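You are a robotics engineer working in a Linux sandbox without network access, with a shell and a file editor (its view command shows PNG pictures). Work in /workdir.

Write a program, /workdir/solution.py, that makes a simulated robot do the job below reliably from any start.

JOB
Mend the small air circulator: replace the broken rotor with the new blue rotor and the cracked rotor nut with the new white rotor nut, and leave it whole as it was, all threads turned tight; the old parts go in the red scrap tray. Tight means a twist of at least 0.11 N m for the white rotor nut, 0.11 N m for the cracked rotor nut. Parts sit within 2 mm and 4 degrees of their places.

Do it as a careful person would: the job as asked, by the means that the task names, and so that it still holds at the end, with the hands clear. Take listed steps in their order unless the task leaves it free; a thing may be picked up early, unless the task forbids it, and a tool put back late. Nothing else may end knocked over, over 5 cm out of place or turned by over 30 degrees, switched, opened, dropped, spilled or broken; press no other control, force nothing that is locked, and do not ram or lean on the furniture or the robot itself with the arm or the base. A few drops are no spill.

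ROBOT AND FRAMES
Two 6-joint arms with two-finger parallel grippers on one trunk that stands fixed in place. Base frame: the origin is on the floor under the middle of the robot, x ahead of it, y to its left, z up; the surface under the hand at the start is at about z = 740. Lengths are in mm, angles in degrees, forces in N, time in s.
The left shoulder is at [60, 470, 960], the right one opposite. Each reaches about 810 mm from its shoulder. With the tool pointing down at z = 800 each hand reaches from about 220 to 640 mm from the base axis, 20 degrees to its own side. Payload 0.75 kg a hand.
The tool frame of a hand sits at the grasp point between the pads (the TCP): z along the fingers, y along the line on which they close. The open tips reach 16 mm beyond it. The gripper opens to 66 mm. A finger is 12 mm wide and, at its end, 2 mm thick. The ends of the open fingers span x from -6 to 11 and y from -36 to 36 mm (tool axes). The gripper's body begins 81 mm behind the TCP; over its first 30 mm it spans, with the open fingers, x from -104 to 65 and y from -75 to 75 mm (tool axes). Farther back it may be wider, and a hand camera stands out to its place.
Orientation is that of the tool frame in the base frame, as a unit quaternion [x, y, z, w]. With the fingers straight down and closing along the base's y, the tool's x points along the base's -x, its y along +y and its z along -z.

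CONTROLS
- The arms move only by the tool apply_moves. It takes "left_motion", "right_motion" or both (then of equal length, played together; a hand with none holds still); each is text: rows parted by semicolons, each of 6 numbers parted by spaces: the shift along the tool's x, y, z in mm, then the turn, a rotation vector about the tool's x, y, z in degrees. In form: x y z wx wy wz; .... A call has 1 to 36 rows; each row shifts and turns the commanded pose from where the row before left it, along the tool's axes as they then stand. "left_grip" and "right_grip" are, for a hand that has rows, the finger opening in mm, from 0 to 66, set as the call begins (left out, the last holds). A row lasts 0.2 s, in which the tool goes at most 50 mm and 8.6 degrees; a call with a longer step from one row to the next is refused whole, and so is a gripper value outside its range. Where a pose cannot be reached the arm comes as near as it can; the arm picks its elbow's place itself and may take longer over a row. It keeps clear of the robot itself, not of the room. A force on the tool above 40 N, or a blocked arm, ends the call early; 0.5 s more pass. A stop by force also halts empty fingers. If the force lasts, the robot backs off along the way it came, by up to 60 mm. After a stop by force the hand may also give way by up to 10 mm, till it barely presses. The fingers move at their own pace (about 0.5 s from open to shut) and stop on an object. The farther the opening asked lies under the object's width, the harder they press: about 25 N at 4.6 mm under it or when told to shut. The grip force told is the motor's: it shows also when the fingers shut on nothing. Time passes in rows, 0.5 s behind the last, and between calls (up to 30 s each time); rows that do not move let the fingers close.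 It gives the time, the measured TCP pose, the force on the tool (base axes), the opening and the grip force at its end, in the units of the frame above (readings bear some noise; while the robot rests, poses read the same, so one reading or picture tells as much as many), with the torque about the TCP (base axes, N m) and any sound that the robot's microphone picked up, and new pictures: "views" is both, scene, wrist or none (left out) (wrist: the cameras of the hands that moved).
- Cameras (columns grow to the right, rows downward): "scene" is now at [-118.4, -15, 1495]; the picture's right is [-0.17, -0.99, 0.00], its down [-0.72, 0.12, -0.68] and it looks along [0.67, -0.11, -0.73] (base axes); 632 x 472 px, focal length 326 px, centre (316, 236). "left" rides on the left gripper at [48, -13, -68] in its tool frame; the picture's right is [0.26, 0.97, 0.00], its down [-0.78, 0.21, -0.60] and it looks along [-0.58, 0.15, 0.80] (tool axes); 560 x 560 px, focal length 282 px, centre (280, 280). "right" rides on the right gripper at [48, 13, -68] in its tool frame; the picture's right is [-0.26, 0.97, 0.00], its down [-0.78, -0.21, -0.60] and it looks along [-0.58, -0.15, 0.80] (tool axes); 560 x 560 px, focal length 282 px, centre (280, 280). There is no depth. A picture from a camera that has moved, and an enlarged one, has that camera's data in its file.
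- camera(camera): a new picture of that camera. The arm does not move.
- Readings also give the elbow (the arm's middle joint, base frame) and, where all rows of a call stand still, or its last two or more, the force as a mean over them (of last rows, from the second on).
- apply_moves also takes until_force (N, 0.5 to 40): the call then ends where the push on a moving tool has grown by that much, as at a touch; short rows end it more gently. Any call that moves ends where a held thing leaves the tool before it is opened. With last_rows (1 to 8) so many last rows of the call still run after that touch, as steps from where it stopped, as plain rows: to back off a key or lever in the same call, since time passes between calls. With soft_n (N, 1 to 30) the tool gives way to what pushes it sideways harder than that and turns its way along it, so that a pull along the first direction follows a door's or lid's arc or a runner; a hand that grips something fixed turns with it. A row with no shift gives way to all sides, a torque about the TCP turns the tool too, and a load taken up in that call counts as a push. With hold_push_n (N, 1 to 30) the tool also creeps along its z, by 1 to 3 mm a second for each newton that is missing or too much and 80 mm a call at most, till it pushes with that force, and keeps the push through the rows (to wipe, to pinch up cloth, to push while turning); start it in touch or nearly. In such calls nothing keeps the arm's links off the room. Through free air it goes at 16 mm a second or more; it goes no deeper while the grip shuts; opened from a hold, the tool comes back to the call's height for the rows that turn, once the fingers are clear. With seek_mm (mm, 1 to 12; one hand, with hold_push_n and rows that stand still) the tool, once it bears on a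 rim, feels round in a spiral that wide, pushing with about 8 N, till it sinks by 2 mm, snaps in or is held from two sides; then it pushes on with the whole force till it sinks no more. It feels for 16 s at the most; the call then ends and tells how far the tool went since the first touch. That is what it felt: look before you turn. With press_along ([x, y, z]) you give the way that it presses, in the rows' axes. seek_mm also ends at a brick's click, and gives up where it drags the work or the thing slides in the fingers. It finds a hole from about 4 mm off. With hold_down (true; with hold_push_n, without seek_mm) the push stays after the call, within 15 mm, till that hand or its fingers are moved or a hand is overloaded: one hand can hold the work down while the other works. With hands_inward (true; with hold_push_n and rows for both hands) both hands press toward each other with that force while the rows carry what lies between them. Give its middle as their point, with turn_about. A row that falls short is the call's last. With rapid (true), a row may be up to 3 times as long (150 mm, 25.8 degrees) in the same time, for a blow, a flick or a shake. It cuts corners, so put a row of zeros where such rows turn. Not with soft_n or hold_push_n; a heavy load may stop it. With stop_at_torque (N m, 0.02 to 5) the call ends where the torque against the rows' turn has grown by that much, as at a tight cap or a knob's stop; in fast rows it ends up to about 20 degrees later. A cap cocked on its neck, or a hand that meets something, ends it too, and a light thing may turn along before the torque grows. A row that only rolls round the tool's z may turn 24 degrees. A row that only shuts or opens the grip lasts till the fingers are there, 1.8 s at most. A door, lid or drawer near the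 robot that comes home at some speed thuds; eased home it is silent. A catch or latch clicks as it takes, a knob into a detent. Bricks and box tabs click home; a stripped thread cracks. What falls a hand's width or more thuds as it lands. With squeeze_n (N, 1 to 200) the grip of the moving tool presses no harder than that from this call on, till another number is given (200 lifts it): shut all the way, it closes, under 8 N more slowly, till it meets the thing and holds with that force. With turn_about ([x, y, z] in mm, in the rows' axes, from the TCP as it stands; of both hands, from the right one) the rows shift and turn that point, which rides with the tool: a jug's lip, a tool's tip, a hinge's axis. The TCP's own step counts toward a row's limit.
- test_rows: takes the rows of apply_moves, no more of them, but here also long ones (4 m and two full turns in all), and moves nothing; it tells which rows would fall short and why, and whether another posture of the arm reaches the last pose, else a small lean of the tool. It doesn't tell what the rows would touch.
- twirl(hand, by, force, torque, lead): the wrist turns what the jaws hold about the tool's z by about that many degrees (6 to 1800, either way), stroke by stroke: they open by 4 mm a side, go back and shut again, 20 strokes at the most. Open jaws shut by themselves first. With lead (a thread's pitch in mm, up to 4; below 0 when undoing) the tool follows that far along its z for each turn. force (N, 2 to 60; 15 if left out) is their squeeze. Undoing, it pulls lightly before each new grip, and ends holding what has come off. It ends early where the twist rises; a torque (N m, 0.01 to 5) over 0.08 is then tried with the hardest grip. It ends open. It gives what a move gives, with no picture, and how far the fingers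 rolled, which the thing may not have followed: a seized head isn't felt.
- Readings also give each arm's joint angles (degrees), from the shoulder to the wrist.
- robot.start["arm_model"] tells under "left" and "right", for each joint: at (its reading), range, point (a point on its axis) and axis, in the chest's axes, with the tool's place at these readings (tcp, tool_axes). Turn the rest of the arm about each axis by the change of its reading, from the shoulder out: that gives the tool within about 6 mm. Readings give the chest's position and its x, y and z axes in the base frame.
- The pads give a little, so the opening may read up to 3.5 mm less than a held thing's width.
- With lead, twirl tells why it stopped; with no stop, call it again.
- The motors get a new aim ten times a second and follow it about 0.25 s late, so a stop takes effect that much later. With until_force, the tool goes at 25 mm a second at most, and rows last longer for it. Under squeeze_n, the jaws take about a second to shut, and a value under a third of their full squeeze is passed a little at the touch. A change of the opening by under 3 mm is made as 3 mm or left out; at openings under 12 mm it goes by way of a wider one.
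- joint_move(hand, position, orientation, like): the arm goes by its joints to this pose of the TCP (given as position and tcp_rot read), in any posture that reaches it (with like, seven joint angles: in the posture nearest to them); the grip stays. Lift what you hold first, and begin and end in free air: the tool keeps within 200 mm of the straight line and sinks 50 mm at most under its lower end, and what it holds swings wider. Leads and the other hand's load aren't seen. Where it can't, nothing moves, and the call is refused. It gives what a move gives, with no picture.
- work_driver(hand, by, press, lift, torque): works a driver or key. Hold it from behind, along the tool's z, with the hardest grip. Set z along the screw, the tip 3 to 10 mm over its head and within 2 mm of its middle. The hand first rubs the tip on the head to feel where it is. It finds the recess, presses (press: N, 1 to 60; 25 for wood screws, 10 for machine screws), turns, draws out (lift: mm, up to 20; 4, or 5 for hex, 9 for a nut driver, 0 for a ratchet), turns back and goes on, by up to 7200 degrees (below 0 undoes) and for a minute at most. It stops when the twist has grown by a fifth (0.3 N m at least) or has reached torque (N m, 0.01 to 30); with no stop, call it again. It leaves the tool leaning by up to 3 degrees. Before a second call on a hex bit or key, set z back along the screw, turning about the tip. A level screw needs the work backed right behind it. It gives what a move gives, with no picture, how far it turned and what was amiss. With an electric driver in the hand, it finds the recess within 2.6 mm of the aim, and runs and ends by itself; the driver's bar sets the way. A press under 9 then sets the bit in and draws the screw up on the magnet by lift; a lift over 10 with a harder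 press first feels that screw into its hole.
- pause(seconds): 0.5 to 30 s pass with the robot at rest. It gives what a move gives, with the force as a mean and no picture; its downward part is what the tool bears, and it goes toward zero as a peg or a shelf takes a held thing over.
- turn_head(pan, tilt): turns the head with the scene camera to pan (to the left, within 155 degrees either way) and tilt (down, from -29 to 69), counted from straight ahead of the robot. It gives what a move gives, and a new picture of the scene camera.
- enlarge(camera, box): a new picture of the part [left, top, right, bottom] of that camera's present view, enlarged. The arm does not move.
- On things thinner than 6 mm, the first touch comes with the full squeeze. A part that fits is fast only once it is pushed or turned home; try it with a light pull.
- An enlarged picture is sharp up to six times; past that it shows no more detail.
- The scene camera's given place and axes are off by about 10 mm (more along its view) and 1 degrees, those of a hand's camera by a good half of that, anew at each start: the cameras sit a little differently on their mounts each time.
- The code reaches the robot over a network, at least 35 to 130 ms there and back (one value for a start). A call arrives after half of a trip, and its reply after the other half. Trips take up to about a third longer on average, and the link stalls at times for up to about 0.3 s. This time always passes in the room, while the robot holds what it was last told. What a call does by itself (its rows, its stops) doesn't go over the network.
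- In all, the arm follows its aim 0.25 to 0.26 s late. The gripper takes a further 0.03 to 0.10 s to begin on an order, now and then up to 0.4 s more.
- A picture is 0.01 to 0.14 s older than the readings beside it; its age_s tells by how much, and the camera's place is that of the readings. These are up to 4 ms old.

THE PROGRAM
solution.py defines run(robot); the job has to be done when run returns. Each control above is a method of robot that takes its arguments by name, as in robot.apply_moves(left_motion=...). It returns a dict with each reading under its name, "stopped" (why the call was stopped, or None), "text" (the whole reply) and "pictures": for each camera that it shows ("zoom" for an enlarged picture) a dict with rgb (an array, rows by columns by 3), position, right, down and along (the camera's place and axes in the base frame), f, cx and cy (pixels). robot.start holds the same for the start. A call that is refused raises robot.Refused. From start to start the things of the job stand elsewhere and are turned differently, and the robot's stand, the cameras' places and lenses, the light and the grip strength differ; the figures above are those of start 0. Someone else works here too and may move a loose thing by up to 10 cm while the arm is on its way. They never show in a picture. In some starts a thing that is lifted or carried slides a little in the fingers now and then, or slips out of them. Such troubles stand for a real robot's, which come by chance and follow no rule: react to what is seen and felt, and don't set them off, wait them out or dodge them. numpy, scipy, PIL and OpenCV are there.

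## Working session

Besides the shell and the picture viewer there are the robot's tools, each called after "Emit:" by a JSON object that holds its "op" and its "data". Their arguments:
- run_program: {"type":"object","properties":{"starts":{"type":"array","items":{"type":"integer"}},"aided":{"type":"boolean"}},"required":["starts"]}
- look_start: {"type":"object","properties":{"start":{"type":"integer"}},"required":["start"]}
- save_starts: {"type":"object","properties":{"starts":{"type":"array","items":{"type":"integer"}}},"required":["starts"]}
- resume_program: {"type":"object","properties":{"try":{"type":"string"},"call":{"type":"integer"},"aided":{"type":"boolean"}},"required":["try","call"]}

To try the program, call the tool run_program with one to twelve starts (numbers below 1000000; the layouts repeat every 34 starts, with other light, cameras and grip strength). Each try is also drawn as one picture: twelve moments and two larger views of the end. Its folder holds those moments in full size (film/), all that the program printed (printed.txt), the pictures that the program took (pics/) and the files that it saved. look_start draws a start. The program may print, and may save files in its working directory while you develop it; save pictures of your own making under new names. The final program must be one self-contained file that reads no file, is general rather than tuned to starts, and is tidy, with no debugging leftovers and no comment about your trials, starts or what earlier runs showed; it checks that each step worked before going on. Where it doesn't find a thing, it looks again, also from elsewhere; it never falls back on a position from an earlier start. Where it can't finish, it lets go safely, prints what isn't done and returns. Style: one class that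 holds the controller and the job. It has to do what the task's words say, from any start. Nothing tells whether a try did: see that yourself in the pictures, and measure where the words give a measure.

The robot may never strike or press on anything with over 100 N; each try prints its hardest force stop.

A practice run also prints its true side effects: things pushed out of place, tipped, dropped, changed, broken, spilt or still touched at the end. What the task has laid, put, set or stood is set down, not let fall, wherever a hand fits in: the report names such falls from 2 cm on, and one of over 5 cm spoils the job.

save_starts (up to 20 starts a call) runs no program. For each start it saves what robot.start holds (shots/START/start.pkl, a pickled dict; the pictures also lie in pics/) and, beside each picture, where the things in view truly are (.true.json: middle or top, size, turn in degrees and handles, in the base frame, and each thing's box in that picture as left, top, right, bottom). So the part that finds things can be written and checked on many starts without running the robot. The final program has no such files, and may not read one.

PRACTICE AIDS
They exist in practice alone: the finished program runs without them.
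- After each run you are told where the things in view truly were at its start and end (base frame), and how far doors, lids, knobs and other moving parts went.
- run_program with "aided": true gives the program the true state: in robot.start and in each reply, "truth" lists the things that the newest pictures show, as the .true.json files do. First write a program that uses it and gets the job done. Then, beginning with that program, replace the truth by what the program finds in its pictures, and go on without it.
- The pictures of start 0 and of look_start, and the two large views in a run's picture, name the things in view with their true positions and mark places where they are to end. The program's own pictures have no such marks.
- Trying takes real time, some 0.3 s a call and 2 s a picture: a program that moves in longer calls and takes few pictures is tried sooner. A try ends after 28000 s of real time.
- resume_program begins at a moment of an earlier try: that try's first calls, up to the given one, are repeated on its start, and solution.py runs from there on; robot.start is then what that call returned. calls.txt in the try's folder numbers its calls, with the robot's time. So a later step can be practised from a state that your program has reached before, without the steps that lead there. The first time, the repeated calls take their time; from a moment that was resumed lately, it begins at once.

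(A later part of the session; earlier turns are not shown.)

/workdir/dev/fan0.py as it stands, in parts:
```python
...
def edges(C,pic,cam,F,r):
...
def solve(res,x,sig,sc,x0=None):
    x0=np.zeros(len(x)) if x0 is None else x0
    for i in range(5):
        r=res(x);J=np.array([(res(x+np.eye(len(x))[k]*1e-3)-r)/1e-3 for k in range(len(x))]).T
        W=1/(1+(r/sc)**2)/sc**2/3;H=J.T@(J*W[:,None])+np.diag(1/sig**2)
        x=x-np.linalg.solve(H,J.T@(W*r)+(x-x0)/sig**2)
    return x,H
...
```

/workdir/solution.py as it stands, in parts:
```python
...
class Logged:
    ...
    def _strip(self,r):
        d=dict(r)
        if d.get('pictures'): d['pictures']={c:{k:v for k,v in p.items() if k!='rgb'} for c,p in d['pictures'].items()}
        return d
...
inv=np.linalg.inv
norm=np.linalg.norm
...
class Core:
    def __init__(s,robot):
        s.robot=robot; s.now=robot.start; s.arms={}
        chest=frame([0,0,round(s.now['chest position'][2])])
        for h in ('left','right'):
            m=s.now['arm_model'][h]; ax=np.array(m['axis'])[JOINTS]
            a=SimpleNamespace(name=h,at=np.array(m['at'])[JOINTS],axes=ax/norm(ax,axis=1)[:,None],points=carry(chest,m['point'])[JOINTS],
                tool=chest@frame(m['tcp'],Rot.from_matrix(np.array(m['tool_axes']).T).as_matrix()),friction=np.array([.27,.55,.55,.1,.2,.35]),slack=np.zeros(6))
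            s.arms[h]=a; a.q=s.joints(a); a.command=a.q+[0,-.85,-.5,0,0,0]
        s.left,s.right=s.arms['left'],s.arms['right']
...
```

```bash
mkdir -p /workdir/src && cd /workdir && python3 - <<'EOF'
import pickle
d=pickle.load(open('shots/0/start.pkl','rb'))
print(d['arm_model']['right']); print(d.keys()); print({k:v for k,v in d['pictures']['scene'].items() if k!='rgb'})
L=pickle.load(open('runs/005_start0/log.pkl','rb'))
print(L[5][2].keys()); print(L[5][2]['text'][:1500])
print([ (n,list(r.keys())) for n,k,r,t in L if n in('camera','enlarge')][:2])
EOF
cat > src/head.py <<'EOF'
"""Mend the small air circulator: exchange its rotor and rotor nut, and close it again.

Places are given in the work frame: its origin is on the parts board under the fan's
shaft, its axes run along the board's edges. Each arm is calibrated against the fan
with its own camera, and every part is measured in the hand before it is fitted.
"""
from types import SimpleNamespace

import cv2
import numpy as np
from numpy.linalg import inv, norm
from scipy.spatial.transform import Rotation

# The arms: the six joints in use, their friction and sag (degrees) and stiffness (N mm / degree).
JOINTS = [0, 1, 3, 4, 5, 6]
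FRICTION = np.array([0.25, 0.55, 0.55, 0.1, 0.15, 0.25])
SAG = np.array([0, -0.85, -0.5, 0, 0, 0])
STIFFNESS = np.array([750, 4600, 3950, 180, 650, 180])
# Calibration: the camera on the hand (6), the joint offsets (6) and the arm's mount (6).
FIT_SPREAD = np.array([6, 6, 6, 0.7, 0.7, 0.7, 1, 1, 1, 3, 3, 3, 18, 18, 8, 1, 1, 1])
VIEW_NOISE = np.array([0.2, 0.2, 0.2, 0.06, 0.06, 0.06])
BOARD_HEIGHT = 749
UP = np.array([0.0, 0.0, 1.0])

# Colours, as weights on the white-balanced red, green and blue.
WHITE = np.array([1, 1, 1]) / 3
DARK = -WHITE
PALE = np.array([0.0, 0.0, 1.0])
ORANGE = np.array([1.0, 0.0, -1.0])
BLUE = -ORANGE
TEAL = np.array([-1.0, 1.0, 0.0])
RED = -TEAL
YELLOW = np.array([0.0, 1.0, -1.0])

# The things, in the work frame or, for loose parts, as (radius, height) over their foot.
BOARD = np.array([[-185, -310], [145, 440]])
HOLDERS = [np.array([-130, -185, 12.5]), np.array([-130, -245, 12.5])]
PIN_SEATS = [np.array([0, -92, 93.0]), np.array([0, 92, 93.0])]
GUARD_SEAT = np.array([0, 0, 94.0])
ROTOR_SEAT = np.array([0, 0, 72.0])
NUT_SEAT = np.array([0, 0, 100.0])
FINGER_EDGES = np.array([[[7.8, 1.8, 16], [14.2, 9.5, -10]],
                         [[6.0, 0, 16], [-2.0, 0, 16]],
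                         [[-2.0, 0, 16], [-10, 0, -30]]])
FINGER_HULL = np.array([[-4, -1, 18], [9, -1, 18], [9, 5, 18], [-17, -1, -50], [27, -1, -50],
                        [27, 55, -45], [-17, 55, -45]])


def frame(position=(0, 0, 0), rotation=np.eye(3)):
    pose = np.eye(4)
    pose[:3, :3] = rotation
    pose[:3, 3] = position
    return pose


def spin(degrees):
    return cv2.Rodrigues(np.radians(np.asarray(degrees, float)))[0]


def nudge(step):
    """The pose for a shift in mm and a rotation vector in degrees."""
    return frame(step[:3], spin(step[3:6]))


def step_of(pose):
    return np.r_[pose[:3, 3], Rotation.from_matrix(pose[:3, :3]).as_rotvec(degrees=True)]


def carry(pose, points):
    return np.asarray(points, float) @ pose[:3, :3].T + pose[:3, 3]


def bearing(vector):
    return np.degrees(np.arctan2(vector[1], vector[0]))


def along(heading):
    return np.array([np.cos(np.radians(heading)), np.sin(np.radians(heading)), 0])


def aim(position, heading, lean=0):
    """A tool pose with the fingers down, leaning and looking toward the heading."""
    return frame(position, spin([0, 0, heading]) @ spin([0, -lean, 0]) @ np.diag([-1.0, 1, -1]))


def shifted(pose, shift):
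    return frame(shift) @ pose


def slopes(function, x):
    """The value of a function and its numerical Jacobian."""
    value = function(x)
    return value, np.array([(function(x + 1e-3 * unit) - value) / 1e-3 for unit in np.eye(len(x))]).T


# An outline has one row for each edge point: place, tangent, outward direction, colour inside.
def ring(centre, radius, colour, count=32):
    angles = np.arange(count) * 2 * np.pi / count
    out = np.c_[np.cos(angles), np.sin(angles), np.zeros(count)]
    return np.c_[centre + radius * out, np.cross(UP, out), out, np.tile(colour, (count, 1))]


def edge(start, end, out, colour, count):
    start, end = np.asarray(start, float), np.asarray(end, float)
    places = start + np.outer((np.arange(count) + 0.5) / count, end - start)
    return np.c_[places, np.tile(np.r_[(end - start) / norm(end - start), out, colour], (count, 1))]


def silhouette(profile, eye, colour, foot=(0, 0, 0)):
    """The outline of an upright turned part as seen from the eye."""
    profile, eye = np.array(profile, float), eye - foot
    rows = [ring(UP * height, radius, colour, int(16 + 2 * radius)) for radius, height in profile]
    for (r0, z0), (r1, z1) in zip(profile, profile[1:]):
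        cosine = (r0 + (r1 - r0) * (eye[2] - z0) / max(z1 - z0, 1e-3)) / max(norm(eye[:2]), 1e-3)
        for side in (1, -1) if z1 - z0 > 2 and abs(cosine) < 0.98 else ():
            out = along(bearing(eye) + side * np.degrees(np.arccos(cosine)))
            rows.append(edge(out * r0 + UP * z0, out * r1 + UP * z1, out, colour, int(z1 - z0)))
    rows = np.vstack(rows)
    heights = np.union1d(profile[:, 1], np.arange(profile[0, 1], profile[-1, 1], 0.5))
    rays = rows[:, :3] - eye
    crossings = eye[:2] + rays[:, None, :2] * ((heights - eye[2]) / rays[:, 2:])[..., None]
    rows = rows[(norm(crossings, axis=2) > np.interp(heights, profile[:, 1], profile[:, 0]) - 0.03).all(1)]
    rows[:, :3] += foot
    return rows


class Setback(Exception):
    """A step of the job did not work."""


class Mender:
    """The controller of both arms, and the job."""

    def __init__(self, robot):
        self.robot = robot
        self.now = robot.start
        self.origin = np.array([0.0, 0.0, BOARD_HEIGHT])
        self.arms = [self.make_arm("left", 1), self.make_arm("right", -1)]
        self.left, self.right = self.arms
        self.greys = {}
        self.make_parts()

EOF
cat > src/motion.py <<'EOF'
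    # ------------------------------------------------------------------ kinematics

    def make_arm(self, name, side):
        model = self.now["arm_model"][name]
        axes, points = np.array(model["axis"])[JOINTS], np.array(model["point"])[JOINTS]
        shoulder = np.r_[points[0, :2], points[1, 2]]
        tool_axes = Rotation.from_matrix(np.transpose(model["tool_axes"])).as_matrix()
        lens = Rotation.from_euler("ZYX", [90 - side * 14.87, 0, -36.62], degrees=True).as_matrix()
        arm = SimpleNamespace(
            name=name, side=side, at=np.array(model["at"])[JOINTS], limits=np.array(model["range"])[JOINTS],
            axes=axes / norm(axes, axis=1)[:, None], points=points - shoulder,
            shoulder=shoulder + np.round(self.now["chest position"]),
            tool=frame(model["tcp"] - shoulder, tool_axes), lens=frame([47.7, -side * 13.5, -68.4], lens),
            fit=np.zeros(18), doubt=np.diag(FIT_SPREAD ** 2), views=[], sag=SAG.copy(), held=None, in_step=False)
        self.read_arm(arm)
        arm.command = arm.q + arm.sag
        return arm

    @staticmethod
    def forward(arm, q, jacobian=False):
        """The tool's pose from the shoulder; on request also its change for each degree of a joint."""
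        pose, axes, points = np.eye(4), [], []
        for axis, point, turn in zip(arm.axes, arm.points, q - arm.at):
            axes.append(pose[:3, :3] @ axis)
            points.append(carry(pose, point))
            rotation = spin(axis * turn)
            pose = pose @ frame(point - rotation @ point, rotation)
        pose = pose @ arm.tool
        if jacobian:
            return pose, np.vstack([np.radians(np.cross(axes, pose[:3, 3] - points)).T, np.transpose(axes)])
        return pose

    def inverse(self, arm, goal, q):
        for _ in range(40):
            pose, jacobian = self.forward(arm, q, True)
            error = np.r_[goal[:3, 3] - pose[:3, 3], step_of(goal @ inv(pose))[3:]]
            change = np.linalg.solve(jacobian, error)
            largest = np.abs(change).max()
            q = q + change * min(1, 15 / (largest + 1e-9))
            q[2] = max(q[2], 12)
            if largest < 0.01:
                return q
        return None

    def read_arm(self, arm):
        """Take the joints from the last reply; its tool pose tells them more finely than its angles."""
        angles = np.array(self.now[arm.name + "_joint angles"])[JOINTS]
        pose = frame(self.now[arm.name + "_position"] - arm.shoulder,
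                     Rotation.from_quat(self.now[arm.name + "_tcp_rot"]).as_matrix())
        fine = self.inverse(arm, pose, angles)
        arm.q = fine if fine is not None and np.abs(fine - angles).max() < 0.6 else angles
        arm.gap = self.now[arm.name + "_finger_gap"]

    def mount(self, arm, fit=None):
        return frame(arm.shoulder - self.origin) @ nudge((arm.fit if fit is None else fit)[12:])

    def tool(self, arm, q=None, fit=None):
        """Where the tool truly is, in the work frame."""
        q, fit = arm.q if q is None else q, arm.fit if fit is None else fit
        return self.mount(arm, fit) @ self.forward(arm, q + fit[6:12])

    @staticmethod
    def lens(arm, fit):
        return shifted(arm.lens, fit[:3]) @ frame(rotation=spin(fit[3:6]))

    def azimuth(self, arm, place):
        return bearing(place - self.mount(arm)[:3, 3])

    def joints_for(self, arm, pose):
        """The joint angles that put the tool at this pose, or None where the arm can't reach it well."""
        goal = inv(self.mount(arm)) @ pose
        wrist = carry(goal, [0, 0, -200])
        if not 190 < norm(wrist) < 594:
            return None
        q = np.array([bearing(wrist), 15, 80, 0, 70, 0])
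        q[5] = bearing(self.forward(arm, q)[:3, :3].T @ goal[:3, 0]) * np.sign(arm.axes[5] @ arm.tool[:3, 2])
        q = self.inverse(arm, goal, q)
        if q is None:
            return None
        q = q - arm.fit[6:12]
        return q if (q > arm.limits[:, 0] + 4).all() and (q < arm.limits[:, 1] - 4).all() else None

    # ------------------------------------------------------------------ moving

    def call(self, control, **arguments):
        reply = getattr(self.robot, control)(**arguments)
        if "left_position" in reply:
            self.now = reply
            for arm in self.arms:
                self.read_arm(arm)
        return reply

    def play(self, arm, commands, grip=None, **options):
        """Command these joint angles, one a row. Tells whether all rows ran."""
        if grip is not None:
            options[arm.name + "_grip"] = float(grip)
        for first in range(0, len(commands), 36):
            batch = commands[first:first + 36]
            poses = [self.forward(arm, q) for q in [arm.command, *batch]]
            rows = [" ".join("%.3f" % v for v in step_of(inv(a) @ b)) for a, b in zip(poses, poses[1:])]
            arm.command = batch[-1]
            if self.call("apply_moves", **{arm.name + "_motion": ";".join(rows)}, **options)["stopped"]:
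                self.lose_command(arm)
                return False
        return True

    @staticmethod
    def lose_command(arm):
        """The robot has moved the arm by itself, so the commanded pose is only roughly known."""
        arm.command = arm.q + arm.sag
        arm.in_step = False

    def regain_command(self, arm):
        """In free air, give the arm an absolute command again."""
        if not arm.in_step:
            pose = shifted(self.forward(arm, arm.command), arm.shoulder)
            self.call("joint_move", hand=arm.name, position=pose[:3, 3].tolist(),
                      orientation=Rotation.from_matrix(pose[:3, :3]).as_quat().tolist())
            arm.in_step = True

    def move(self, arm, pose, pace=22, free=True, **options):
        """Go straight to the pose, leading each joint by its sag and friction. Pace is in mm a row."""
        goal = self.joints_for(arm, pose)
        if goal is None:
            raise Setback("the %s arm can't reach a place it needs" % arm.name)
        start, end = self.forward(arm, arm.q)[:3, 3], self.forward(arm, goal)[:3, 3]
        length, turn = norm(end - start), np.abs(goal - arm.q).max()
        count = int(max(2, np.sqrt(length * 12 / pace), length / pace, turn / 4) + 0.99)
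        path = [arm.q]
        for share in (1 - np.cos(np.pi * np.arange(1, count + 1) / count)) / 2:
            blend = arm.q + share * (goal - arm.q)
            q = self.inverse(arm, frame(start + share * (end - start), self.forward(arm, blend)[:3, :3]), blend)
            path.append(blend if q is None else q)
        lead = np.clip(arm.command - arm.q - arm.sag, -FRICTION, FRICTION)
        commands = []
        for before, q in zip(path, path[1:]):
            lead = np.clip(lead + 8 * (q - before), -FRICTION, FRICTION)
            commands.append(q + arm.sag + lead)
        if not self.play(arm, self.spaced(arm, commands), **options):
            return False
        if free and arm.in_step:
            sure = np.abs(lead) >= FRICTION
            arm.sag = arm.sag + 0.6 * sure * np.clip(goal - arm.q, -0.8, 0.8) * [0, 1, 1, 0, 0, 0]
        return True

    def spaced(self, arm, commands):
        """Put in further rows wherever a step would be too long for one."""
        rows, last = [], arm.command
        for q in commands:
            step = step_of(inv(self.forward(arm, last)) @ self.forward(arm, q))
            rows.extend(np.linspace(last, q, int(max(norm(step[:3]) / 42, norm(step[3:]) / 7.5)) + 2)[1:])
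            last = q
        return rows

    def travel(self, arm, pose, height=200, **options):
        """Rise to a safe height, cross over, and come down to the pose."""
        here = self.tool(arm)
        if here[2, 3] < height - 15:
            self.move(arm, self.raised(arm, here, height), free=False)
        self.regain_command(arm)
        if pose[2, 3] < height - 15:
            self.move(arm, self.raised(arm, pose, height), **options)
        if not self.move(arm, pose, **options):
            raise Setback("the %s arm was stopped on its way" % arm.name)

    def raised(self, arm, pose, height):
        """The pose brought to this height, leaning outward as far as the reach needs."""
        place = np.r_[pose[:2, 3], height]
        hinge = along(self.azimuth(arm, place) - 90)
        for lean in range(0, 41, 2):
            high = frame(place, spin(hinge * lean) @ pose[:3, :3])
            if self.joints_for(arm, high) is not None:
                break
        return high

    def creep(self, arm, point, goal, force=(0, 0, 0), **options):
        """One fine step of a point on the tool, by waist, shoulder and wrist alone.

        The other joints stay stuck in their friction, so they add no error. With a force,
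        each joint is also wound up by its share of it.
        """
        pose, jacobian = self.forward(arm, arm.q + arm.fit[6:12], True)
        lever = pose[:3, :3] @ point
        jacobian = self.mount(arm)[:3, :3] @ (jacobian[:3] + np.radians(np.cross(jacobian[3:].T, lever)).T)
        change = np.zeros(6)
        used = [0, 1, 4]
        change[used] = np.linalg.solve(jacobian[:, used], goal - carry(self.tool(arm), point))
        wound = np.degrees(jacobian.T @ force) / STIFFNESS
        lead = FRICTION * np.clip(change / [0.05, 0.1, 1, 1, 0.2, 1], -1, 1)
        command = arm.q + change + arm.sag + lead + wound
        return self.play(arm, self.spaced(arm, [command]), **options)

    def settle(self, arm, point, goal, slack=0.6, tries=10):
        """Bring a point on the tool to the goal in free air. Gives the sideways error that is left."""
        for _ in range(tries):
            error = carry(self.tool(arm), point) - goal
            if norm(error[:2]) < slack and abs(error[2]) < 1.2:
                break
            self.creep(arm, point, goal)
        return norm((carry(self.tool(arm), point) - goal)[:2])

    def set_grip(self, arm, opening, **options):
        self.play(arm, [arm.command], grip=opening, **options)

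    def park(self, arm):
        self.travel(arm, aim(arm.shoulder - self.origin + [260, 0, 50], 0), grip=66)

EOF
cat > src/vision.py <<'EOF'
    # ------------------------------------------------------------------ seeing

    def picture(self, camera, box=None):
        """A new white-balanced picture, in which the board's grey is about one."""
        if box is None:
            shot = self.call("camera", camera=camera)["pictures"][camera]
        else:
            shot = self.call("enlarge", camera=camera, box=[int(v) for v in box])["pictures"]["zoom"]
        return self.develop(camera, shot)

    def develop(self, camera, shot):
        image = cv2.GaussianBlur(shot["rgb"].astype(np.float32), (0, 0), 0.7)
        if camera not in self.greys:
            pixels = image[::4, ::4].reshape(-1, 3)
            level = pixels.mean(1)
            pixels = pixels[(level > 60) & (level < 215)]
            tint = np.ptp(pixels, axis=1) / pixels.mean(1)
            self.greys[camera] = np.median(pixels[tint <= np.percentile(tint, 30)], axis=0)
        axes = Rotation.from_matrix(np.transpose([shot["right"], shot["down"], shot["along"]])).as_matrix()
        return SimpleNamespace(image=image / self.greys[camera], focal=shot["f"], camera=camera,
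                               centre=np.array([shot["cx"], shot["cy"]]), size=np.array(image.shape[1::-1]),
                               pose=frame(shot["position"] - self.origin, axes),
                               hidden=np.zeros(image.shape[:2], np.uint8))

    def look(self, arm, box=None):
        """A picture from the hand's camera, with its calibrated pose and the fingers masked."""
        return self.place_view(arm, self.picture(arm.name, box))

    def place_view(self, arm, view):
        lens = self.lens(arm, arm.fit)
        view.pose, view.q = self.tool(arm) @ lens, arm.q
        for side in (1, -1):
            corners = carry(inv(lens), (FINGER_HULL + [0, arm.gap / 2, 0]) * [1, side, 1])
            corners[:, 2] = np.maximum(corners[:, 2], 5)
            cv2.fillConvexPoly(view.hidden, cv2.convexHull(self.project(view, corners).astype(np.int32)), 1)
        return view

    @staticmethod
    def project(view, points):
        """Pixels for points given in the camera's frame."""
        return points[..., :2] / np.maximum(points[..., 2:], 1) * view.focal + view.centre

    @staticmethod
    def sample(image, pixels):
        pixels = np.clip(pixels - 0.5, -9, 9999).astype(np.float32)
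        return cv2.remap(image, pixels, None, cv2.INTER_LINEAR, borderMode=cv2.BORDER_REPLICATE)

    def shown(self, view, pixels):
        """Which pixels lie in the picture and clear of the fingers."""
        inside = ((pixels > 3) & (pixels < view.size - 3)).all(-1)
        index = np.clip(pixels, 0, view.size - 1).astype(int)
        return inside & (view.hidden[index[..., 1], index[..., 0]] == 0)

    def take_grey(self, view):
        """Renew the white balance from the bare board, wherever the view shows enough of it."""
        x, y = np.meshgrid(np.arange(-165, 130, 8.0), np.arange(-290, 260, 8.0))
        pixels = self.project(view, carry(inv(view.pose), np.dstack([x, y, 0 * x])))
        colours = self.sample(view.image, pixels)[self.shown(view, pixels) & (np.hypot(x, y) > 130)]
        tints = np.log(colours + 0.02) - np.log(colours + 0.02).mean(1, keepdims=True)
        colours = colours[(np.abs(tints).max(1) < 0.2) & (colours.mean(1) > 0.5) & (colours.mean(1) < 1.5)]
        if len(colours) > 150:
            grey = np.median(colours, axis=0)
            self.greys[view.camera] = self.greys[view.camera] * grey
            view.image = view.image / grey

    def blob_map(self, view, colour, centre, radius, span, cell=2.0):
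        """How well a level disc of this colour and size stands out, on a grid around the centre."""
        margin = int(3 * radius / cell)
        steps = np.arange(-int(span / cell) - margin, int(span / cell) + margin + 1) * cell
        x, y = np.meshgrid(steps, steps)
        places = np.dstack([x, y, 0 * x]) + centre
        pixels = self.project(view, carry(inv(view.pose), places))
        layer = self.sample(view.image, pixels) @ colour
        score = (cv2.GaussianBlur(layer, (0, 0), 0.55 * radius / cell)
                 - cv2.GaussianBlur(layer, (0, 0), 1.4 * radius / cell)) * self.shown(view, pixels)
        return score[margin:-margin, margin:-margin], places[margin:-margin, margin:-margin]

    def find_edges(self, view, relative, outline, reach):
        """Search across each point of the outline for the place where its colour ends."""
        points = carry(relative, outline[:, :3])
        pixels = self.project(view, points)
        tangents, outs = (self.project(view, points + 0.01 * outline[:, k:k + 3] @ relative[:3, :3].T) - pixels
                          for k in (3, 6))
        normals = np.c_[-tangents[:, 1], tangents[:, 0]] / (norm(tangents, axis=1)[:, None] + 1e-12)
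        normals *= np.sign((outs * normals).sum(1))[:, None]
        offsets = np.arange(-reach - 3, reach + 3.01, 0.5)
        colours = self.sample(view.image, pixels[:, None] + normals[:, None] * offsets[:, None])
        profiles = (colours * outline[:, None, 9:]).sum(2)
        drops = (profiles[:, :-6] - profiles[:, 6:])[:, 3:-3]
        best = (drops * (1 - 0.3 * (offsets[6:-6] / reach) ** 2)).argmax(1)
        window = best[:, None] + np.arange(2, 11)
        weights = np.maximum(np.take_along_axis(-np.gradient(profiles, axis=1), window, 1), 0) ** 2 + 1e-12
        found = pixels + normals * ((weights * offsets[window]).sum(1) / weights.sum(1))[:, None]
        visible = self.shown(view, pixels) & (points[:, 2] > 15)
        return found, normals, visible, visible & (drops.max(1) > 0.07) & self.shown(view, found)

    def match(self, view, relative, shape, spread, reach, start=None):
        """Fit a shape's pose in the camera's frame to the edges in the view.

        The spread (deviations or a covariance, in the shape's frame) tells how sure the given pose is.
        """
        prior = inv(spread if np.ndim(spread) == 2 else np.diag(np.square(spread)))
        step = np.zeros(6) if start is None else start
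        reaches = [max(2.0, reach * 0.65 ** k) for k in range(int(np.log(reach / 2) / 0.43) + 3)]
        for reach in reaches:
            outline = shape(inv(relative @ nudge(step))[:3, 3])
            found, normals, visible, good = self.find_edges(view, relative @ nudge(step), outline, reach)

            def misses(x):
                pixels = self.project(view, carry(relative @ nudge(x), outline[good, :3]))
                return ((pixels - found[good]) * normals[good]).sum(1)

            scale = max(0.5, reach / 5)
            for _ in range(4):
                miss, jacobian = slopes(misses, step)
                weights = 1 / (scale ** 2 + miss ** 2) / 3
                information = jacobian.T @ (jacobian * weights[:, None])
                step = step - np.linalg.solve(information + prior, jacobian.T @ (weights * miss) + prior @ step)
        pose = relative @ nudge(step)
        miss, jacobian = slopes(lambda x: misses(step_of(nudge(step) @ nudge(x))), np.zeros(6))
        weights = 1 / (scale ** 2 + miss ** 2) / 3
        hits = int((np.abs(miss) < 1).sum())
        return SimpleNamespace(pose=pose, hits=hits, share=hits / max(visible.sum(), 1), odds=step @ prior @ step,
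                               information=jacobian.T @ (jacobian * weights[:, None]),
                               gradient=jacobian.T @ (weights * miss))

    # ------------------------------------------------------------------ calibrating

    def seen_from(self, arm, q, fit):
        """The work frame in the camera's frame; without joint angles, the tool's frame in it."""
        lens = self.lens(arm, fit)
        return inv(lens if q is None else self.tool(arm, q, fit) @ lens)

    def expected(self, arm, q):
        """What seen_from gives with the present calibration, and the covariance of that."""
        relative = self.seen_from(arm, q, arm.fit)
        jacobian = slopes(lambda fit: step_of(inv(relative) @ self.seen_from(arm, q, fit)), arm.fit)[1]
        return relative, jacobian @ arm.doubt @ jacobian.T + self.view_noise(relative, q)

    @staticmethod
    def view_noise(relative, q):
        """The scatter that no calibration explains, as a covariance in the seen frame."""
        if q is None:
            return np.diag(np.square([0.4, 0.4, 0.4, 0.4, 0.4, 0.4]))
        ahead = relative.copy()
        ahead[2, 3] -= 80
        jacobian = slopes(lambda x: step_of(inv(ahead) @ nudge(x) @ ahead), np.zeros(6))[1]
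        return jacobian @ np.diag(VIEW_NOISE ** 2) @ jacobian.T

    def learn(self, arm, q, result):
        """Add a matched view to the arm's calibration, and fit the calibration to all views."""
        damping = inv(np.eye(6) + result.information @ self.view_noise(result.pose, q))
        arm.views.append((q, inv(result.pose), damping @ result.information, damping @ result.gradient))
        for _ in range(2):
            information, gradient = np.diag(FIT_SPREAD ** -2), arm.fit / FIT_SPREAD ** 2
            for q, back, weight, pull in arm.views:
                miss, jacobian = slopes(lambda fit: step_of(back @ self.seen_from(arm, q, fit)), arm.fit)
                information = information + jacobian.T @ weight @ jacobian
                gradient = gradient + jacobian.T @ (weight @ miss + pull)
            arm.doubt = inv(information)
            arm.fit = arm.fit - arm.doubt @ gradient

    def sight_fingers(self, arm, view):
        """Find the camera's place on the hand from the outline of the open fingers."""
        outline = np.vstack([
            edge(*(ends + [0, arm.gap / 2, 0]) * [1, side, 1], np.multiply(out, [1, side, 1]), DARK, count)
            for ends, out, count in zip(FINGER_EDGES, ([1, 1, 0], [0, -1, 1], [-1, -1, 0]), (20, 6, 30))
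            for side in (1, -1)])
        shade = SimpleNamespace(**vars(view))
        shade.image, shade.hidden = np.minimum(view.image, 0.75), 0 * view.hidden
        relative, spread = self.expected(arm, None)
        result = max((self.match(shade, relative, lambda eye: outline, spread, reach) for reach in (60, 35, 15)),
                     key=lambda result: result.hits)
        if result.share > 0.75:
            self.learn(arm, None, result)
        return result

    def sight_fan(self, arm, view=None):
        """Match the fan and the board in a view from the hand, and learn from it. Tells whether it fitted."""
        view = view or self.look(arm)
        self.take_grey(view)
        relative, spread = self.expected(arm, view.q)
        marks = self.fixed_outline(view.pose[:3, 3])[::5, :3]
        marks = marks[self.shown(view, self.project(view, carry(relative, marks)))]
        if len(marks) < 6:
            return None
        jacobian = slopes(lambda x: self.project(view, carry(relative @ nudge(x), marks)).ravel(), np.zeros(6))[1]
        blur = np.sqrt(np.percentile(((jacobian @ spread) * jacobian).sum(1), 80))
        start = self.first_guess(view, relative, spread) if blur > 3 and self.closed() else None
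        result = self.match(view, relative, self.fixed_outline, 2 * spread, np.clip(3 * blur, 5, 12), start)
        if result.hits > 40 and result.share > 0.5 and result.odds < 25:
            self.learn(arm, view.q, result)
            result.used = True
        return result

    def first_guess(self, view, relative, spread):
        """A first step toward the fan's pose in the view, from the coloured hub and pins."""
        marks, pixels = [], []
        for colour, centre, radius in self.coloured_marks():
            score, places = self.blob_map(view, colour, centre, radius, 55, 1.5)
            best = np.unravel_index(score.argmax(), score.shape)
            if score[best] > 0.12:
                marks.append(centre)
                pixels.append(self.project(view, carry(relative, places[best])))
        step = np.zeros(6)
        for scale in (40, 20, 10, 5, 3, 3) if marks else ():
            miss, jacobian = slopes(
                lambda x: (self.project(view, carry(relative @ nudge(x), marks)) - pixels).ravel(), step)
            weights = np.repeat(1 / (1 + (norm(miss.reshape(-1, 2), axis=1) / scale) ** 2), 2) / 9
            step = step - np.linalg.solve(jacobian.T @ (jacobian * weights[:, None]) + inv(spread),
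                                          jacobian.T @ (weights * miss) + inv(spread) @ step)
        return step

    @staticmethod
    def coloured_marks():
        return [(TEAL, GUARD_SEAT + 39 * UP, 21)] + [(ORANGE, seat + 21 * UP, 9) for seat in PIN_SEATS]

    def find_fan(self):
        """Find the fan with the head's camera and put the work frame there."""
        self.call("turn_head", pan=-8, tilt=50)
        view = self.picture("scene", [96, 71, 536, 401])
        middle = np.array([480.0, -130, 0])
        maps = [self.blob_map(view, colour, centre + middle, radius, 280, 3)
                for colour, centre, radius in self.coloured_marks()]
        score = np.prod([np.clip(score, 0, 0.4) for score, _ in maps], axis=0)
        best = np.unravel_index(score.argmax(), score.shape)
        self.origin = self.origin + maps[0][1][best] * [1, 1, 0]
        return score[best] ** (1 / 3)

EOF
cat > src/parts.py <<'EOF'
    # ------------------------------------------------------------------ the parts

    def make_parts(self):
        self.pins = [SimpleNamespace(name="guard pin", pose=frame(seat), fitted=True) for seat in PIN_SEATS]
        self.guard = SimpleNamespace(name="guard", pose=frame(GUARD_SEAT), fitted=True)

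    def closed(self):
        return self.guard.fitted and all(pin.fitted for pin in self.pins)

    def fixed_outline(self, eye):
        """The edges of all that stands at a known place just now."""
        (x0, y0), (x1, y1) = BOARD
        rows = [edge([x1, y0, 0], [x1, y1, 0], [1, 0, 0], DARK, 75),
                edge([x0, y0, 0], [x1, y0, 0], [0, -1, 0], DARK, 33),
                edge([x0, y1, 0], [x1, y1, 0], [0, 1, 0], DARK, 33)]
        rows += [ring(hole, 2.75, DARK, 12) for hole in HOLDERS]
        if self.guard.fitted:
            rows += [ring(105.6 * UP, 82.1, WHITE, 120), silhouette([(20.9, 130), (20.9, 135.6)], eye, TEAL)]
        for pin, seat in zip(self.pins, PIN_SEATS):
            if pin.fitted:
                rows.append(silhouette([(8.5, 22), (8.5, 24.3)], eye, ORANGE, seat))
        return np.vstack(rows)

EOF
cat > dev/tail.py <<'EOF'

import pickle, sys, time, traceback
np.set_printoptions(precision=2,suppress=True,linewidth=200)
class Logged:
    def __init__(self, robot):
        self._r=robot; self.start=robot.start; self.Refused=robot.Refused
        self.log=[('start',{},self._strip(robot.start),None)]; self.tag=None
    def _strip(self,r):
        d=dict(r)
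        if d.get('pictures'): d['pictures']={c:{k:v for k,v in p.items() if k!='rgb'} for c,p in d['pictures'].items()}
        return d
    def __getattr__(self,n):
        f=getattr(self._r,n)
        def g(**k):
            r=f(**k); self.log.append((n,k,self._strip(r),self.tag))
            if r.get('stopped'): print('  STOP',len(self.log)-1,n,r['stopped'])
            return r
        return g
    def save(self): pickle.dump(self.log,open('log.pkl','wb'))
def dump(s,name='state'):
    pickle.dump({k:v for k,v in vars(s).items() if k not in('robot','now') and not callable(v)},open(name+'.pkl','wb'));print('dump',name,'at call',len(s.robot.log)-1,'t',s.now['t'])
def load(s,f):
    vars(s).update(pickle.load(open('/workdir/runs/'+f+'.pkl','rb')))
def truth(s,name):
    return [(np.array(t['centre'])-s.true0,t['yaw'],t['tilt']) for t in s.robot.log[-1][2].get('truth',[]) if t['name']==name and 'centre' in t]
def run(robot):
    r=Logged(robot); out=sys.stdout; sys.stdout=open('out.txt','w',buffering=1); t0=time.time()
    try: main(Mender(r))
    except Exception: traceback.print_exc(file=sys.stdout)
    finally: print('real time',round(time.time()-t0),'cpu',round(time.process_time()));r.save(); sys.stdout.close(); sys.stdout=out
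EOF
cat > mk.sh <<'EOF'
#!/bin/bash
# mk.sh experiment : build a development solution.py
cd /workdir; cat src/head.py src/motion.py src/vision.py src/parts.py $(ls src/job.py 2>/dev/null) dev/tail.py dev/$1.py > solution.py; python3 -m py_compile solution.py
EOF
chmod +x mk.sh
cat > dev/x1.py <<'EOF'
def show(r): return None if r is None else (r.hits,round(r.share,2),round(r.odds,1),getattr(r,'used',False))
def main(s):
    for a in s.arms: s.park(a)
    print(s.find_fan(),s.origin)
    a=s.right;az=s.azimuth(a,np.zeros(3))
    for i,(turn,back,z,lean) in enumerate([(0,70,250,0),(0,50,200,20),(55,60,200,0),(-55,60,200,0),(-100,50,220,0),(100,50,220,0),(0,30,190,3)]):
        for pull in range(0,100,10):
            T=aim(z*UP-back*along(az+turn)-pull*along(az),az+turn,lean)
            if s.joints_for(a,T) is not None: break
        s.travel(a,T);v=s.look(a)
        if i==0: s.take_grey(v);print('fingers',show(s.sight_fingers(a,v)),a.fit[:6]);v.hidden[:]=0;s.place_view(a,v)
        print(i,pull,step_of(inv(T)@s.tool(a)),show(s.sight_fan(a,v)),a.fit,a.sag)
    for hd in (-100,-30,30):
        s.travel(a,aim(HOLDERS[0]*[1,1,0]+[0,-30,100]-50*along(hd),hd,10));print('h',show(s.sight_fan(a)),a.fit)
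    print(np.sqrt(np.diag(a.doubt)))
    s.park(a);a=s.left;az=s.azimuth(a,np.zeros(3))
    for i,(turn,back,z,lean) in enumerate([(0,170,250,5),(0,120,220,25),(40,150,200,5),(-40,150,200,5),(0,200,190,10)]):
        for pull in range(0,300,10):
            T=aim(z*UP-back*along(az+turn)-pull*along(az),az+turn,lean)
            if s.joints_for(a,T) is not None: break
        s.travel(a,T);v=s.look(a)
        if i==0: s.take_grey(v);print('fingers',show(s.sight_fingers(a,v)),a.fit[:6]);v.hidden[:]=0;s.place_view(a,v)
        print(i,pull,step_of(inv(T)@s.tool(a)),show(s.sight_fan(a,v)),a.fit,a.sag)
    print(np.sqrt(np.diag(a.doubt)))
    s.park(a);dump(s)
EOF
./mk.sh x1
```

```text
{'at': [37.85, -4.31, 0.0, 93.12, 0.06, 92.36, 37.59], 'range': [[-175.0, 175.0], [-104.0, 70.0], [0.0, 0.0], [2.0, 178.0], [-175.0, 175.0], [-105.0, 126.0], [-175.0, 175.0]], 'point': [[60.0, -470.0, -48.0], [60.0, -470.0, 0.0], [60.0, -470.0, 0.0], [89.1, -447.4, 303.6], [247.0, -324.7, 307.8], [325.9, -263.4, 309.9], [324.1, -264.6, 205.1]], 'axis': [[0.0, 0.0, 1.0], [-0.6136, 0.7896, 0.0], [0.0, 0.0, 0.0], [-0.6136, 0.7896, 0.0], [0.7894, 0.6135, 0.0208], [-0.6136, 0.7896, 0.001], [-0.0168, -0.0118, -0.9998]], 'slides': [False, False, False, False, False, False, False], 'tcp': [322.6, -265.7, 110.2], 'tool_axes': [[-0.9999, -0.0036, 0.016], [-0.0038, 0.9999, -0.0117], [-0.016, -0.0118, -0.9998]]}
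dict_keys(['stopped', 'text', 't', 'left_position', 'left_tcp_rot', 'left_wrist_force', 'left_ft_torque', 'left_finger_gap', 'left_finger_force', 'left_joint angles', 'left_elbow', 'right_position', 'right_tcp_rot', 'right_wrist_force', 'right_ft_torque', 'right_finger_gap', 'right_finger_force', 'right_joint angles', 'right_elbow', 'chest position', 'chest axes', 'head pan, tilt', 'pictures', 'arm_model'])
{'position': array([-118.4,  -15. , 1495. ]), 'right': array([-0.1675, -0.9859,  0.    ]), 'down': array([-0.7225,  0.1228, -0.6804]), 'along': array([ 0.6708, -0.114 , -0.7328]), 'f': 325.9, 'cx': 316.0, 'cy': 236.0, 'age_s': 0.017}
dict_keys(['stopped', 'text', 't', 'left_position', 'left_tcp_rot', 'left_wrist_force', 'left_ft_torque', 'left_finger_gap', 'left_finger_force', 'left_joint angles', 'left_elbow', 'right_position', 'right_tcp_rot', 'right_wrist_force', 'right_ft_torque', 'right_finger_gap', 'right_finger_force', 'right_joint angles', 'right_elbow', "right joints allow a turn about the tool's z of", 'chest position', 'chest axes', 'head pan, tilt', 'truth', 'pictures'])
t: 8.6
left_position: [299.0, 328.5, 994.6]
left_tcp_rot: [0.0, 1.0, 0.005, -0.008]
left_wrist_force: [2.9, -2.5, 1.6]
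left_ft_torque: [0.02, 0.07, 0.03]
left_finger_gap: 66.0
left_finger_force: 0.1
left_joint angles: [30.6, -13.1, 0.0, 116.9, 0.0, 77.3, 30.6]
left_elbow: [52.2, 475.1, 1265.9]
right_position: [451.5, -278.2, 972.6]
right_tcp_rot: [-0.258, 0.95, 0.045, 0.169]
right_wrist_force: [5.1, 3.0, 0.0]
right_ft_torque: [-0.05, 0.07, -0.02]
right_finger_gap: 66.0
right_finger_force: 0.1
right_joint angles: [25.4, 4.5, 0.0, 103.8, 2.1, 51.8, -6.0]
right_elbow: [135.0, -434.1, 1254.0]
right joints allow a turn about the tool's z of: [180.0, -170.0]
chest position: [-0.2, -0.1, 960.0]
chest axes: [[1.0, 0.0, 0.0], [0.0, 1.0, 0.0], [0.0, 0.0, 1.0]]
head pan, tilt: [-9.6, 47.1]
[('camera', ['stopped', 'text', 'taken', 'truth', 'pictures']), ('enlarge', ['stopped', 'text', '5.25 times; it has an f, cx and cy of its own', 'truth', 'pictures'])]
```

Emit:
{"op": "run_program", "data": {"starts": [0,3], "aided": true}}

```text
start 0: the program ran to its end; ended at 110 s after 45 calls; force stops 0; side effects: none; picture: runs/010_start0/film.png
truly, at the start (base frame, mm): blue rotor middle [520.0, -61.0, 763.0], turned -90.0 degrees; front guard middle [470.0, -235.0, 864.0], turned -90.0 degrees; white rotor nut middle [326.0, -233.0, 758.0], turned 18.0 degrees; guard pin middle [470.0, -143.0, 854.0], turned -90.0 degrees; guard pin middle [470.0, -327.0, 854.0], turned -90.0 degrees; broken rotor middle [463.0, -238.0, 835.0], turned -90.0 degrees; cracked rotor nut middle [470.0, -235.0, 858.0], turned -90.0 degrees; red scrap tray top [450.0, 119.0, 753.0], turned -90.0 degrees; small fan body middle [470.0, -235.0, 804.0], turned -90.0 degrees; red scrap tray middle [450.0, 119.0, 760.0], turned -90.0 degrees; fan parts board middle [450.0, -170.0, 750.0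], turned -90.0 degrees
truly, at the end (base frame, mm): blue rotor middle [520.0, -61.0, 763.0], turned -90.0 degrees; front guard middle [470.0, -235.0, 864.0], turned -90.0 degrees; white rotor nut middle [326.0, -233.0, 758.0], turned 18.0 degrees; guard pin middle [470.0, -143.0, 854.0], turned -90.0 degrees; guard pin middle [470.0, -327.0, 854.0], turned -90.0 degrees; broken rotor middle [463.0, -238.0, 835.0], turned -90.0 degrees; cracked rotor nut middle [470.0, -235.0, 858.0], turned -90.0 degrees; red scrap tray top [450.0, 119.0, 753.0], turned -90.0 degrees; small fan body middle [470.0, -235.0, 804.0], turned -90.0 degrees; fan parts board middle [450.0, -170.0, 750.0], turned -90.0 degrees; red scrap tray middle [450.0, 119.0, 760.0], turned -90.0 degrees

start 3: the program ran to its end; ended at 104 s after 45 calls; force stops 0; side effects: none; picture: runs/010_start3/film.png
truly, at the start (base frame, mm): blue rotor middle [470.0, -11.0, 763.0], turned -90.0 degrees; front guard middle [420.0, -185.0, 864.0], turned -90.0 degrees; white rotor nut middle [393.0, -373.0, 758.0], turned -152.0 degrees; guard pin middle [420.0, -93.0, 854.0], turned -90.0 degrees; guard pin middle [420.0, -277.0, 854.0], turned -90.0 degrees; broken rotor middle [413.0, -188.0, 835.0], turned -90.0 degrees; cracked rotor nut middle [420.0, -185.0, 858.0], turned -90.0 degrees; red scrap tray top [400.0, 169.0, 753.0], turned -90.0 degrees; red scrap tray middle [400.0, 169.0, 760.0], turned -90.0 degrees; fan parts board middle [400.0, -120.0, 750.0], turned -90.0 degrees; small fan body middle [420.0, -185.0, 804.0], turned -90.0 degrees
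truly, at the end (base frame, mm): blue rotor middle [470.0, -11.0, 763.0], turned -90.0 degrees; front guard middle [420.0, -185.0, 864.0], turned -90.0 degrees; white rotor nut middle [393.0, -373.0, 758.0], turned -152.0 degrees; guard pin middle [420.0, -93.0, 854.0], turned -90.0 degrees; guard pin middle [420.0, -277.0, 854.0], turned -90.0 degrees; broken rotor middle [413.0, -188.0, 835.0], turned -90.0 degrees; cracked rotor nut middle [420.0, -185.0, 858.0], turned -90.0 degrees; red scrap tray top [400.0, 169.0, 753.0], turned -90.0 degrees; red scrap tray middle [400.0, 169.0, 760.0], turned -90.0 degrees; small fan body middle [420.0, -185.0, 804.0], turned -90.0 degrees
```

```bash
cd /workdir && cat runs/010_start*/out.txt | sed 's/  */ /g'
```

```text
0.34797494692732694 [ 453. -232. 749.]
fingers (104, np.float64(0.93), np.float64(7.0), False) [ 5.26 -6.31 -1.16 0.96 0.92 0.15]
0 0 [-0.11 0.24 -0.4 0.19 0.17 -0.01] (298, np.float64(0.9), np.float64(0.9), True) [ 5.3 -6.24 -1.12 0.93 0.89 0.16 0.07 -0.26 -0.02 -0.26 -0.44 1.83 -19.62 3.31 0.14 -0.06 -0.35 0.07] [ 0. -0.92 -0.44 0. 0. 0. ]
1 0 [ 0.64 -0.37 -1. 0.07 0.36 -0.28] (200, np.float64(0.75), np.float64(5.2), True) [ 6.08 -5.46 -0.7 0.26 0.51 -0.09 -0.12 -0.24 0.94 0.43 -0.88 1.37 -17.4 4.92 4.36 -0.08 -0.45 -0.12] [ 0. -0.92 -0.33 0. 0. 0. ]
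2 0 [ 0.77 0.85 1.14 -0.12 0.19 0.34] (254, np.float64(0.78), np.float64(2.8), True) [ 6.46 -5.02 -0.84 0.32 0.33 -0.2 -0.18 0.01 0.61 0.4 -0.91 1.17 -18.84 4.88 4.24 0.14 -0.33 -0.18] [ 0. -0.91 -0.49 0. 0. 0. ]
3 0 [ 0.43 0.01 0.23 0.15 0.11 -0.27] (225, np.float64(0.81), np.float64(2.3), True) [ 6.76 -4.85 -0.79 0.26 0.2 -0.29 -0.21 -0.24 0.46 0.39 -0.89 1.07 -19.57 5.35 4.99 0.07 0.15 -0.21] [ 0. -0.96 -0.43 0. 0. 0. ]
4 0 [-0.75 -0.64 1. 0.37 -0.18 -0.36] (280, np.float64(0.91), np.float64(1.8), True) [ 6.8 -4.83 -0.77 0.21 0.2 -0.29 -0.21 -0.54 0.41 0.39 -0.76 1.05 -19.36 5.36 4.49 -0.04 0.39 -0.21] [ 0. -1.06 -0.4 0. 0. 0. ]
5 0 [ 0.19 0.64 0.64 -0.39 -0.11 0.35] (245, np.float64(0.82), np.float64(2.0), True) [ 6.72 -4.66 -0.86 0.22 0.17 -0.31 -0.2 -0.38 0.29 0.44 -0.62 1.04 -19.31 4.88 3.45 0.04 0.19 -0.2 ] [ 0. -1.18 -0.27 0. 0. 0. ]
6 0 [ 1.25 0.08 1.77 -0.07 0.29 -0.1 ] (212, np.float64(0.85), np.float64(0.4), True) [ 6.72 -4.63 -0.84 0.23 0.17 -0.31 -0.19 -0.35 0.31 0.44 -0.64 1.06 -19.22 4.73 3.59 0.05 0.16 -0.19] [ 0. -1.23 -0.41 0. 0. 0. ]
h (35, np.float64(1.0), np.float64(3.1), False) [ 6.72 -4.63 -0.84 0.23 0.17 -0.31 -0.19 -0.35 0.31 0.44 -0.64 1.06 -19.22 4.73 3.59 0.05 0.16 -0.19]
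h (60, np.float64(1.0), np.float64(1.3), True) [ 6.74 -4.48 -0.92 0.22 0.16 -0.31 -0.13 -0.4 0.19 0.5 -0.53 1.16 -18.79 3.73 3.02 -0.04 0.19 -0.13]
h (135, np.float64(0.55), np.float64(3.0), True) [ 6.75 -4.46 -0.96 0.21 0.15 -0.32 -0.12 -0.81 0.17 0.47 -0.42 1.2 -18.49 3.78 2.23 -0.17 0.49 -0.12]
[0.14 0.37 0.39 0.04 0.22 0.29 0.71 0.17 0.16 0.06 0.12 0.37 0.69 0.57 0.77 0.07 0.13 0.71]
fingers (104, np.float64(0.93), np.float64(8.2), False) [ 0.75 2. -3.14 0.64 -1.46 -0.56]
0 80 [-0.63 0.28 1.66 0.09 0.16 -0.03] (275, np.float64(0.8), np.float64(1.6), True) [ 0.73 1.88 -3.13 0.63 -1.39 -0.53 0.33 -0.05 0.06 -3.49 1.27 1.07 -17.89 -2.14 0.66 0.24 -0.53 -0.33] [ 0. -1.11 -0.35 0. 0. 0. ]
1 50 [1.3 0.45 1.09 0.12 0.52 0.1 ] (236, np.float64(0.75), np.float64(3.1), True) [ 0.96 1.18 -2.95 0.34 -0.98 -0.26 0.38 0.34 0.49 -2.72 0.38 1.37 -16.19 1.53 8.78 0.56 -0.64 -0.38] [ 0. -1.32 -0.04 0. 0. 0. ]
2 130 [-0.47 1.48 0.1 0.17 -0.16 -0.02] (135, np.float64(0.65), np.float64(4.7), True) [ 1. 0.34 -2.86 0.15 -0.57 0.01 0.35 -0.06 0.15 -2.63 0.98 1.16 -15.63 0.45 5.56 0.52 -0.1 -0.35] [ 0. -0.9 -0.52 0. 0. 0. ]
3 140 [ 1.24 0.66 1.89 0.16 0.15 -0.12] (261, np.float64(0.72), np.float64(2.2), True) [ 1.07 -0.09 -2.82 0.1 -0.42 0.11 0.35 0.24 -0.15 -2.56 1.23 1.09 -15.15 0.78 3.96 0.2 -0.13 -0.35] [ 0. -1.02 -0.53 0. 0. 0. ]
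4 10 [ 0.08 2.72 0.66 -0.06 -0.31 -0.05] (241, np.float64(0.74), np.float64(1.3), True) [ 1.03 -0.13 -2.88 0.13 -0.4 0.13 0.37 0.31 -0.11 -2.58 1.23 1.11 -14.88 0.71 3.73 0.07 -0.16 -0.37] [ 0. -0.73 -1.01 0. 0. 0. ]
[0.4 0.5 0.43 0.14 0.23 0.29 0.71 0.63 0.77 0.11 0.54 0.37 1.49 1.27 2.85 0.49 0.35 0.71]
dump state at call 45 t 109.5
real time 58 cpu 2
0.3368626341194918 [ 420. -160. 749.]
fingers (105, np.float64(0.94), np.float64(5.7), False) [-2.41 -7.05 6.72 0.5 0.86 0.15]
0 0 [ 0.84 0.03 3.9 -0.05 0.47 0.34] (296, np.float64(0.91), np.float64(1.9), True) [-2.37 -7.06 6.76 0.46 0.88 0.12 0.63 -0.18 -0.3 0.66 -3.27 -2.14 -7.45 17.33 -0.97 0.03 -0.21 0.63] [ 0. -0.7 -0.52 0. 0. 0. ]
1 0 [ 2.05 -0.15 1.26 -0.02 0.61 -0.12] (223, np.float64(0.78), np.float64(1.6), True) [ -2.36 -6.84 6.74 0.4 0.72 -0.01 -0. -0.14 0.16 1.07 -3.83 -3.45 -12.66 23.17 2.67 -0.17 -0.21 -0. ] [ 0. -0.8 -0.53 0. 0. 0. ]
2 0 [ 1.17 0.56 1.17 -0.02 0.21 0.19] (253, np.float64(0.78), np.float64(2.3), True) [ -2.4 -6.34 6.6 0.6 0.56 -0.12 -0.18 0.03 -0.25 1. -3.84 -3.89 -15.72 23.87 1.57 0.11 -0.01 -0.18] [ 0. -0.77 -0.72 0. 0. 0. ]
3 0 [-0.57 1.1 0.86 -0.03 -0.08 -0.29] (176, np.float64(0.77), np.float64(1.6), True) [ -2.27 -6.16 6.74 0.48 0.45 -0.19 -0.15 -0.36 -0.34 0.99 -3.77 -3.83 -15.63 23.46 2.47 -0.15 0.49 -0.15] [ 0. -0.91 -0.61 0. 0. 0. ]
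4 0 [-0.8 1.37 0.75 -0.2 -0.02 -0.38] (274, np.float64(0.9), np.float64(1.9), True) [ -2.22 -6.24 6.74 0.41 0.44 -0.2 -0.17 -0.75 -0.47 0.94 -3.56 -3.84 -15.84 23.83 1.71 -0.33 0.83 -0.17] [ 0. -0.99 -0.58 0. 0. 0. ]
5 0 [ 1.17 -0.41 -0.84 -0.02 -0.03 -0. ] (243, np.float64(0.84), np.float64(2.0), True) [ -2.28 -6.14 6.71 0.45 0.4 -0.22 -0.17 -0.47 -0.48 0.98 -3.52 -3.87 -15.77 23.79 1.08 -0.12 0.53 -0.17] [ 0. -1.09 -0.31 0. 0. 0. ]
6 0 [ 2.4 0.66 1.26 -0.05 0.18 -0.04] (234, np.float64(0.84), np.float64(3.0), True) [ -2.28 -6.09 6.71 0.45 0.4 -0.22 -0.16 -0.44 -0.47 1. -3.54 -3.83 -15.63 23.59 1.26 -0.13 0.51 -0.16] [ 0. -0.95 -0.69 0. 0. 0. ]
h (34, np.float64(0.94), np.float64(1.4), False) [ -2.28 -6.09 6.71 0.45 0.4 -0.22 -0.16 -0.44 -0.47 1. -3.54 -3.83 -15.63 23.59 1.26 -0.13 0.51 -0.16]
h (62, np.float64(1.0), np.float64(1.1), True) [ -2.28 -6.1 6.66 0.46 0.39 -0.23 -0.19 -0.33 -0.54 1.01 -3.44 -3.88 -15.85 23.95 0.59 -0.03 0.4 -0.19]
h (125, np.float64(0.54), np.float64(3.6), True) [ -2.27 -6.07 6.64 0.46 0.39 -0.23 -0.18 -0.69 -0.56 1.05 -3.32 -3.86 -15.43 23.97 -0.28 -0.22 0.58 -0.18]
[0.13 0.32 0.38 0.04 0.21 0.29 0.71 0.19 0.13 0.07 0.1 0.37 0.63 0.46 0.66 0.1 0.15 0.71]
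fingers (112, np.float64(1.0), np.float64(9.1), False) [-9.41 9.01 8.35 -0.56 -0.38 -0.65]
0 0 [-0.53 -1.45 5.57 0.14 0.68 -0.1 ] (286, np.float64(0.83), np.float64(1.1), True) [-9.42 8.99 8.33 -0.55 -0.36 -0.65 -0.33 -0.05 0.16 -1.49 2.69 1.15 -1.68 15.53 1.17 -0.02 -0.08 0.33] [ 0. -1. -0.07 0. 0. 0. ]
1 0 [ 5.95 -0.67 8.64 -0.02 1.38 0.02] (254, np.float64(0.78), np.float64(2.2), True) [-9.95 8.73 8.08 -0.24 -0.09 -0.48 0.15 0.02 0.3 -1.4 1.95 2.12 5.05 22.54 4.36 0.06 0.1 -0.15] [ 0. -1. -0.13 0. 0. 0. ]
2 70 [ 0.15 1.91 3. -0.32 0.38 0.13] (209, np.float64(0.69), np.float64(1.8), True) [-10.25 8.51 7.83 0.04 0.04 -0.39 0.13 -0.76 0.5 -1.38 1.69 2.06 4.81 22.49 2.76 0.48 0.43 -0.13] [ 0. -1.01 -0.44 0. 0. 0. ]
3 60 [ 0.01 0.76 2.27 0.18 -0.06 0.02] (287, np.float64(0.78), np.float64(0.8), True) [-10.2 8.39 7.78 0.1 0.03 -0.4 0.15 -0.76 0.42 -1.39 1.6 2.12 5.06 23.19 3.46 0.61 0.43 -0.15] [ 0. -1.23 -0.3 0. 0. 0. ]
4 0 [ 2.01 1. 4.2 -0.03 0.77 0.06] (254, np.float64(0.75), np.float64(2.0), True) [-10.16 8.4 7.67 0.07 0. -0.42 0.14 -0.75 0.08 -1.35 1.83 2.13 5.04 23.4 2.83 0.75 0.45 -0.14] [ 0. -1.5 -0.29 0. 0. 0. ]
[0.34 0.4 0.39 0.12 0.22 0.29 0.71 0.51 0.24 0.09 0.25 0.37 1.27 1.02 2.23 0.47 0.29 0.71]
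dump state at call 45 t 104.4
real time 57 cpu 2
```

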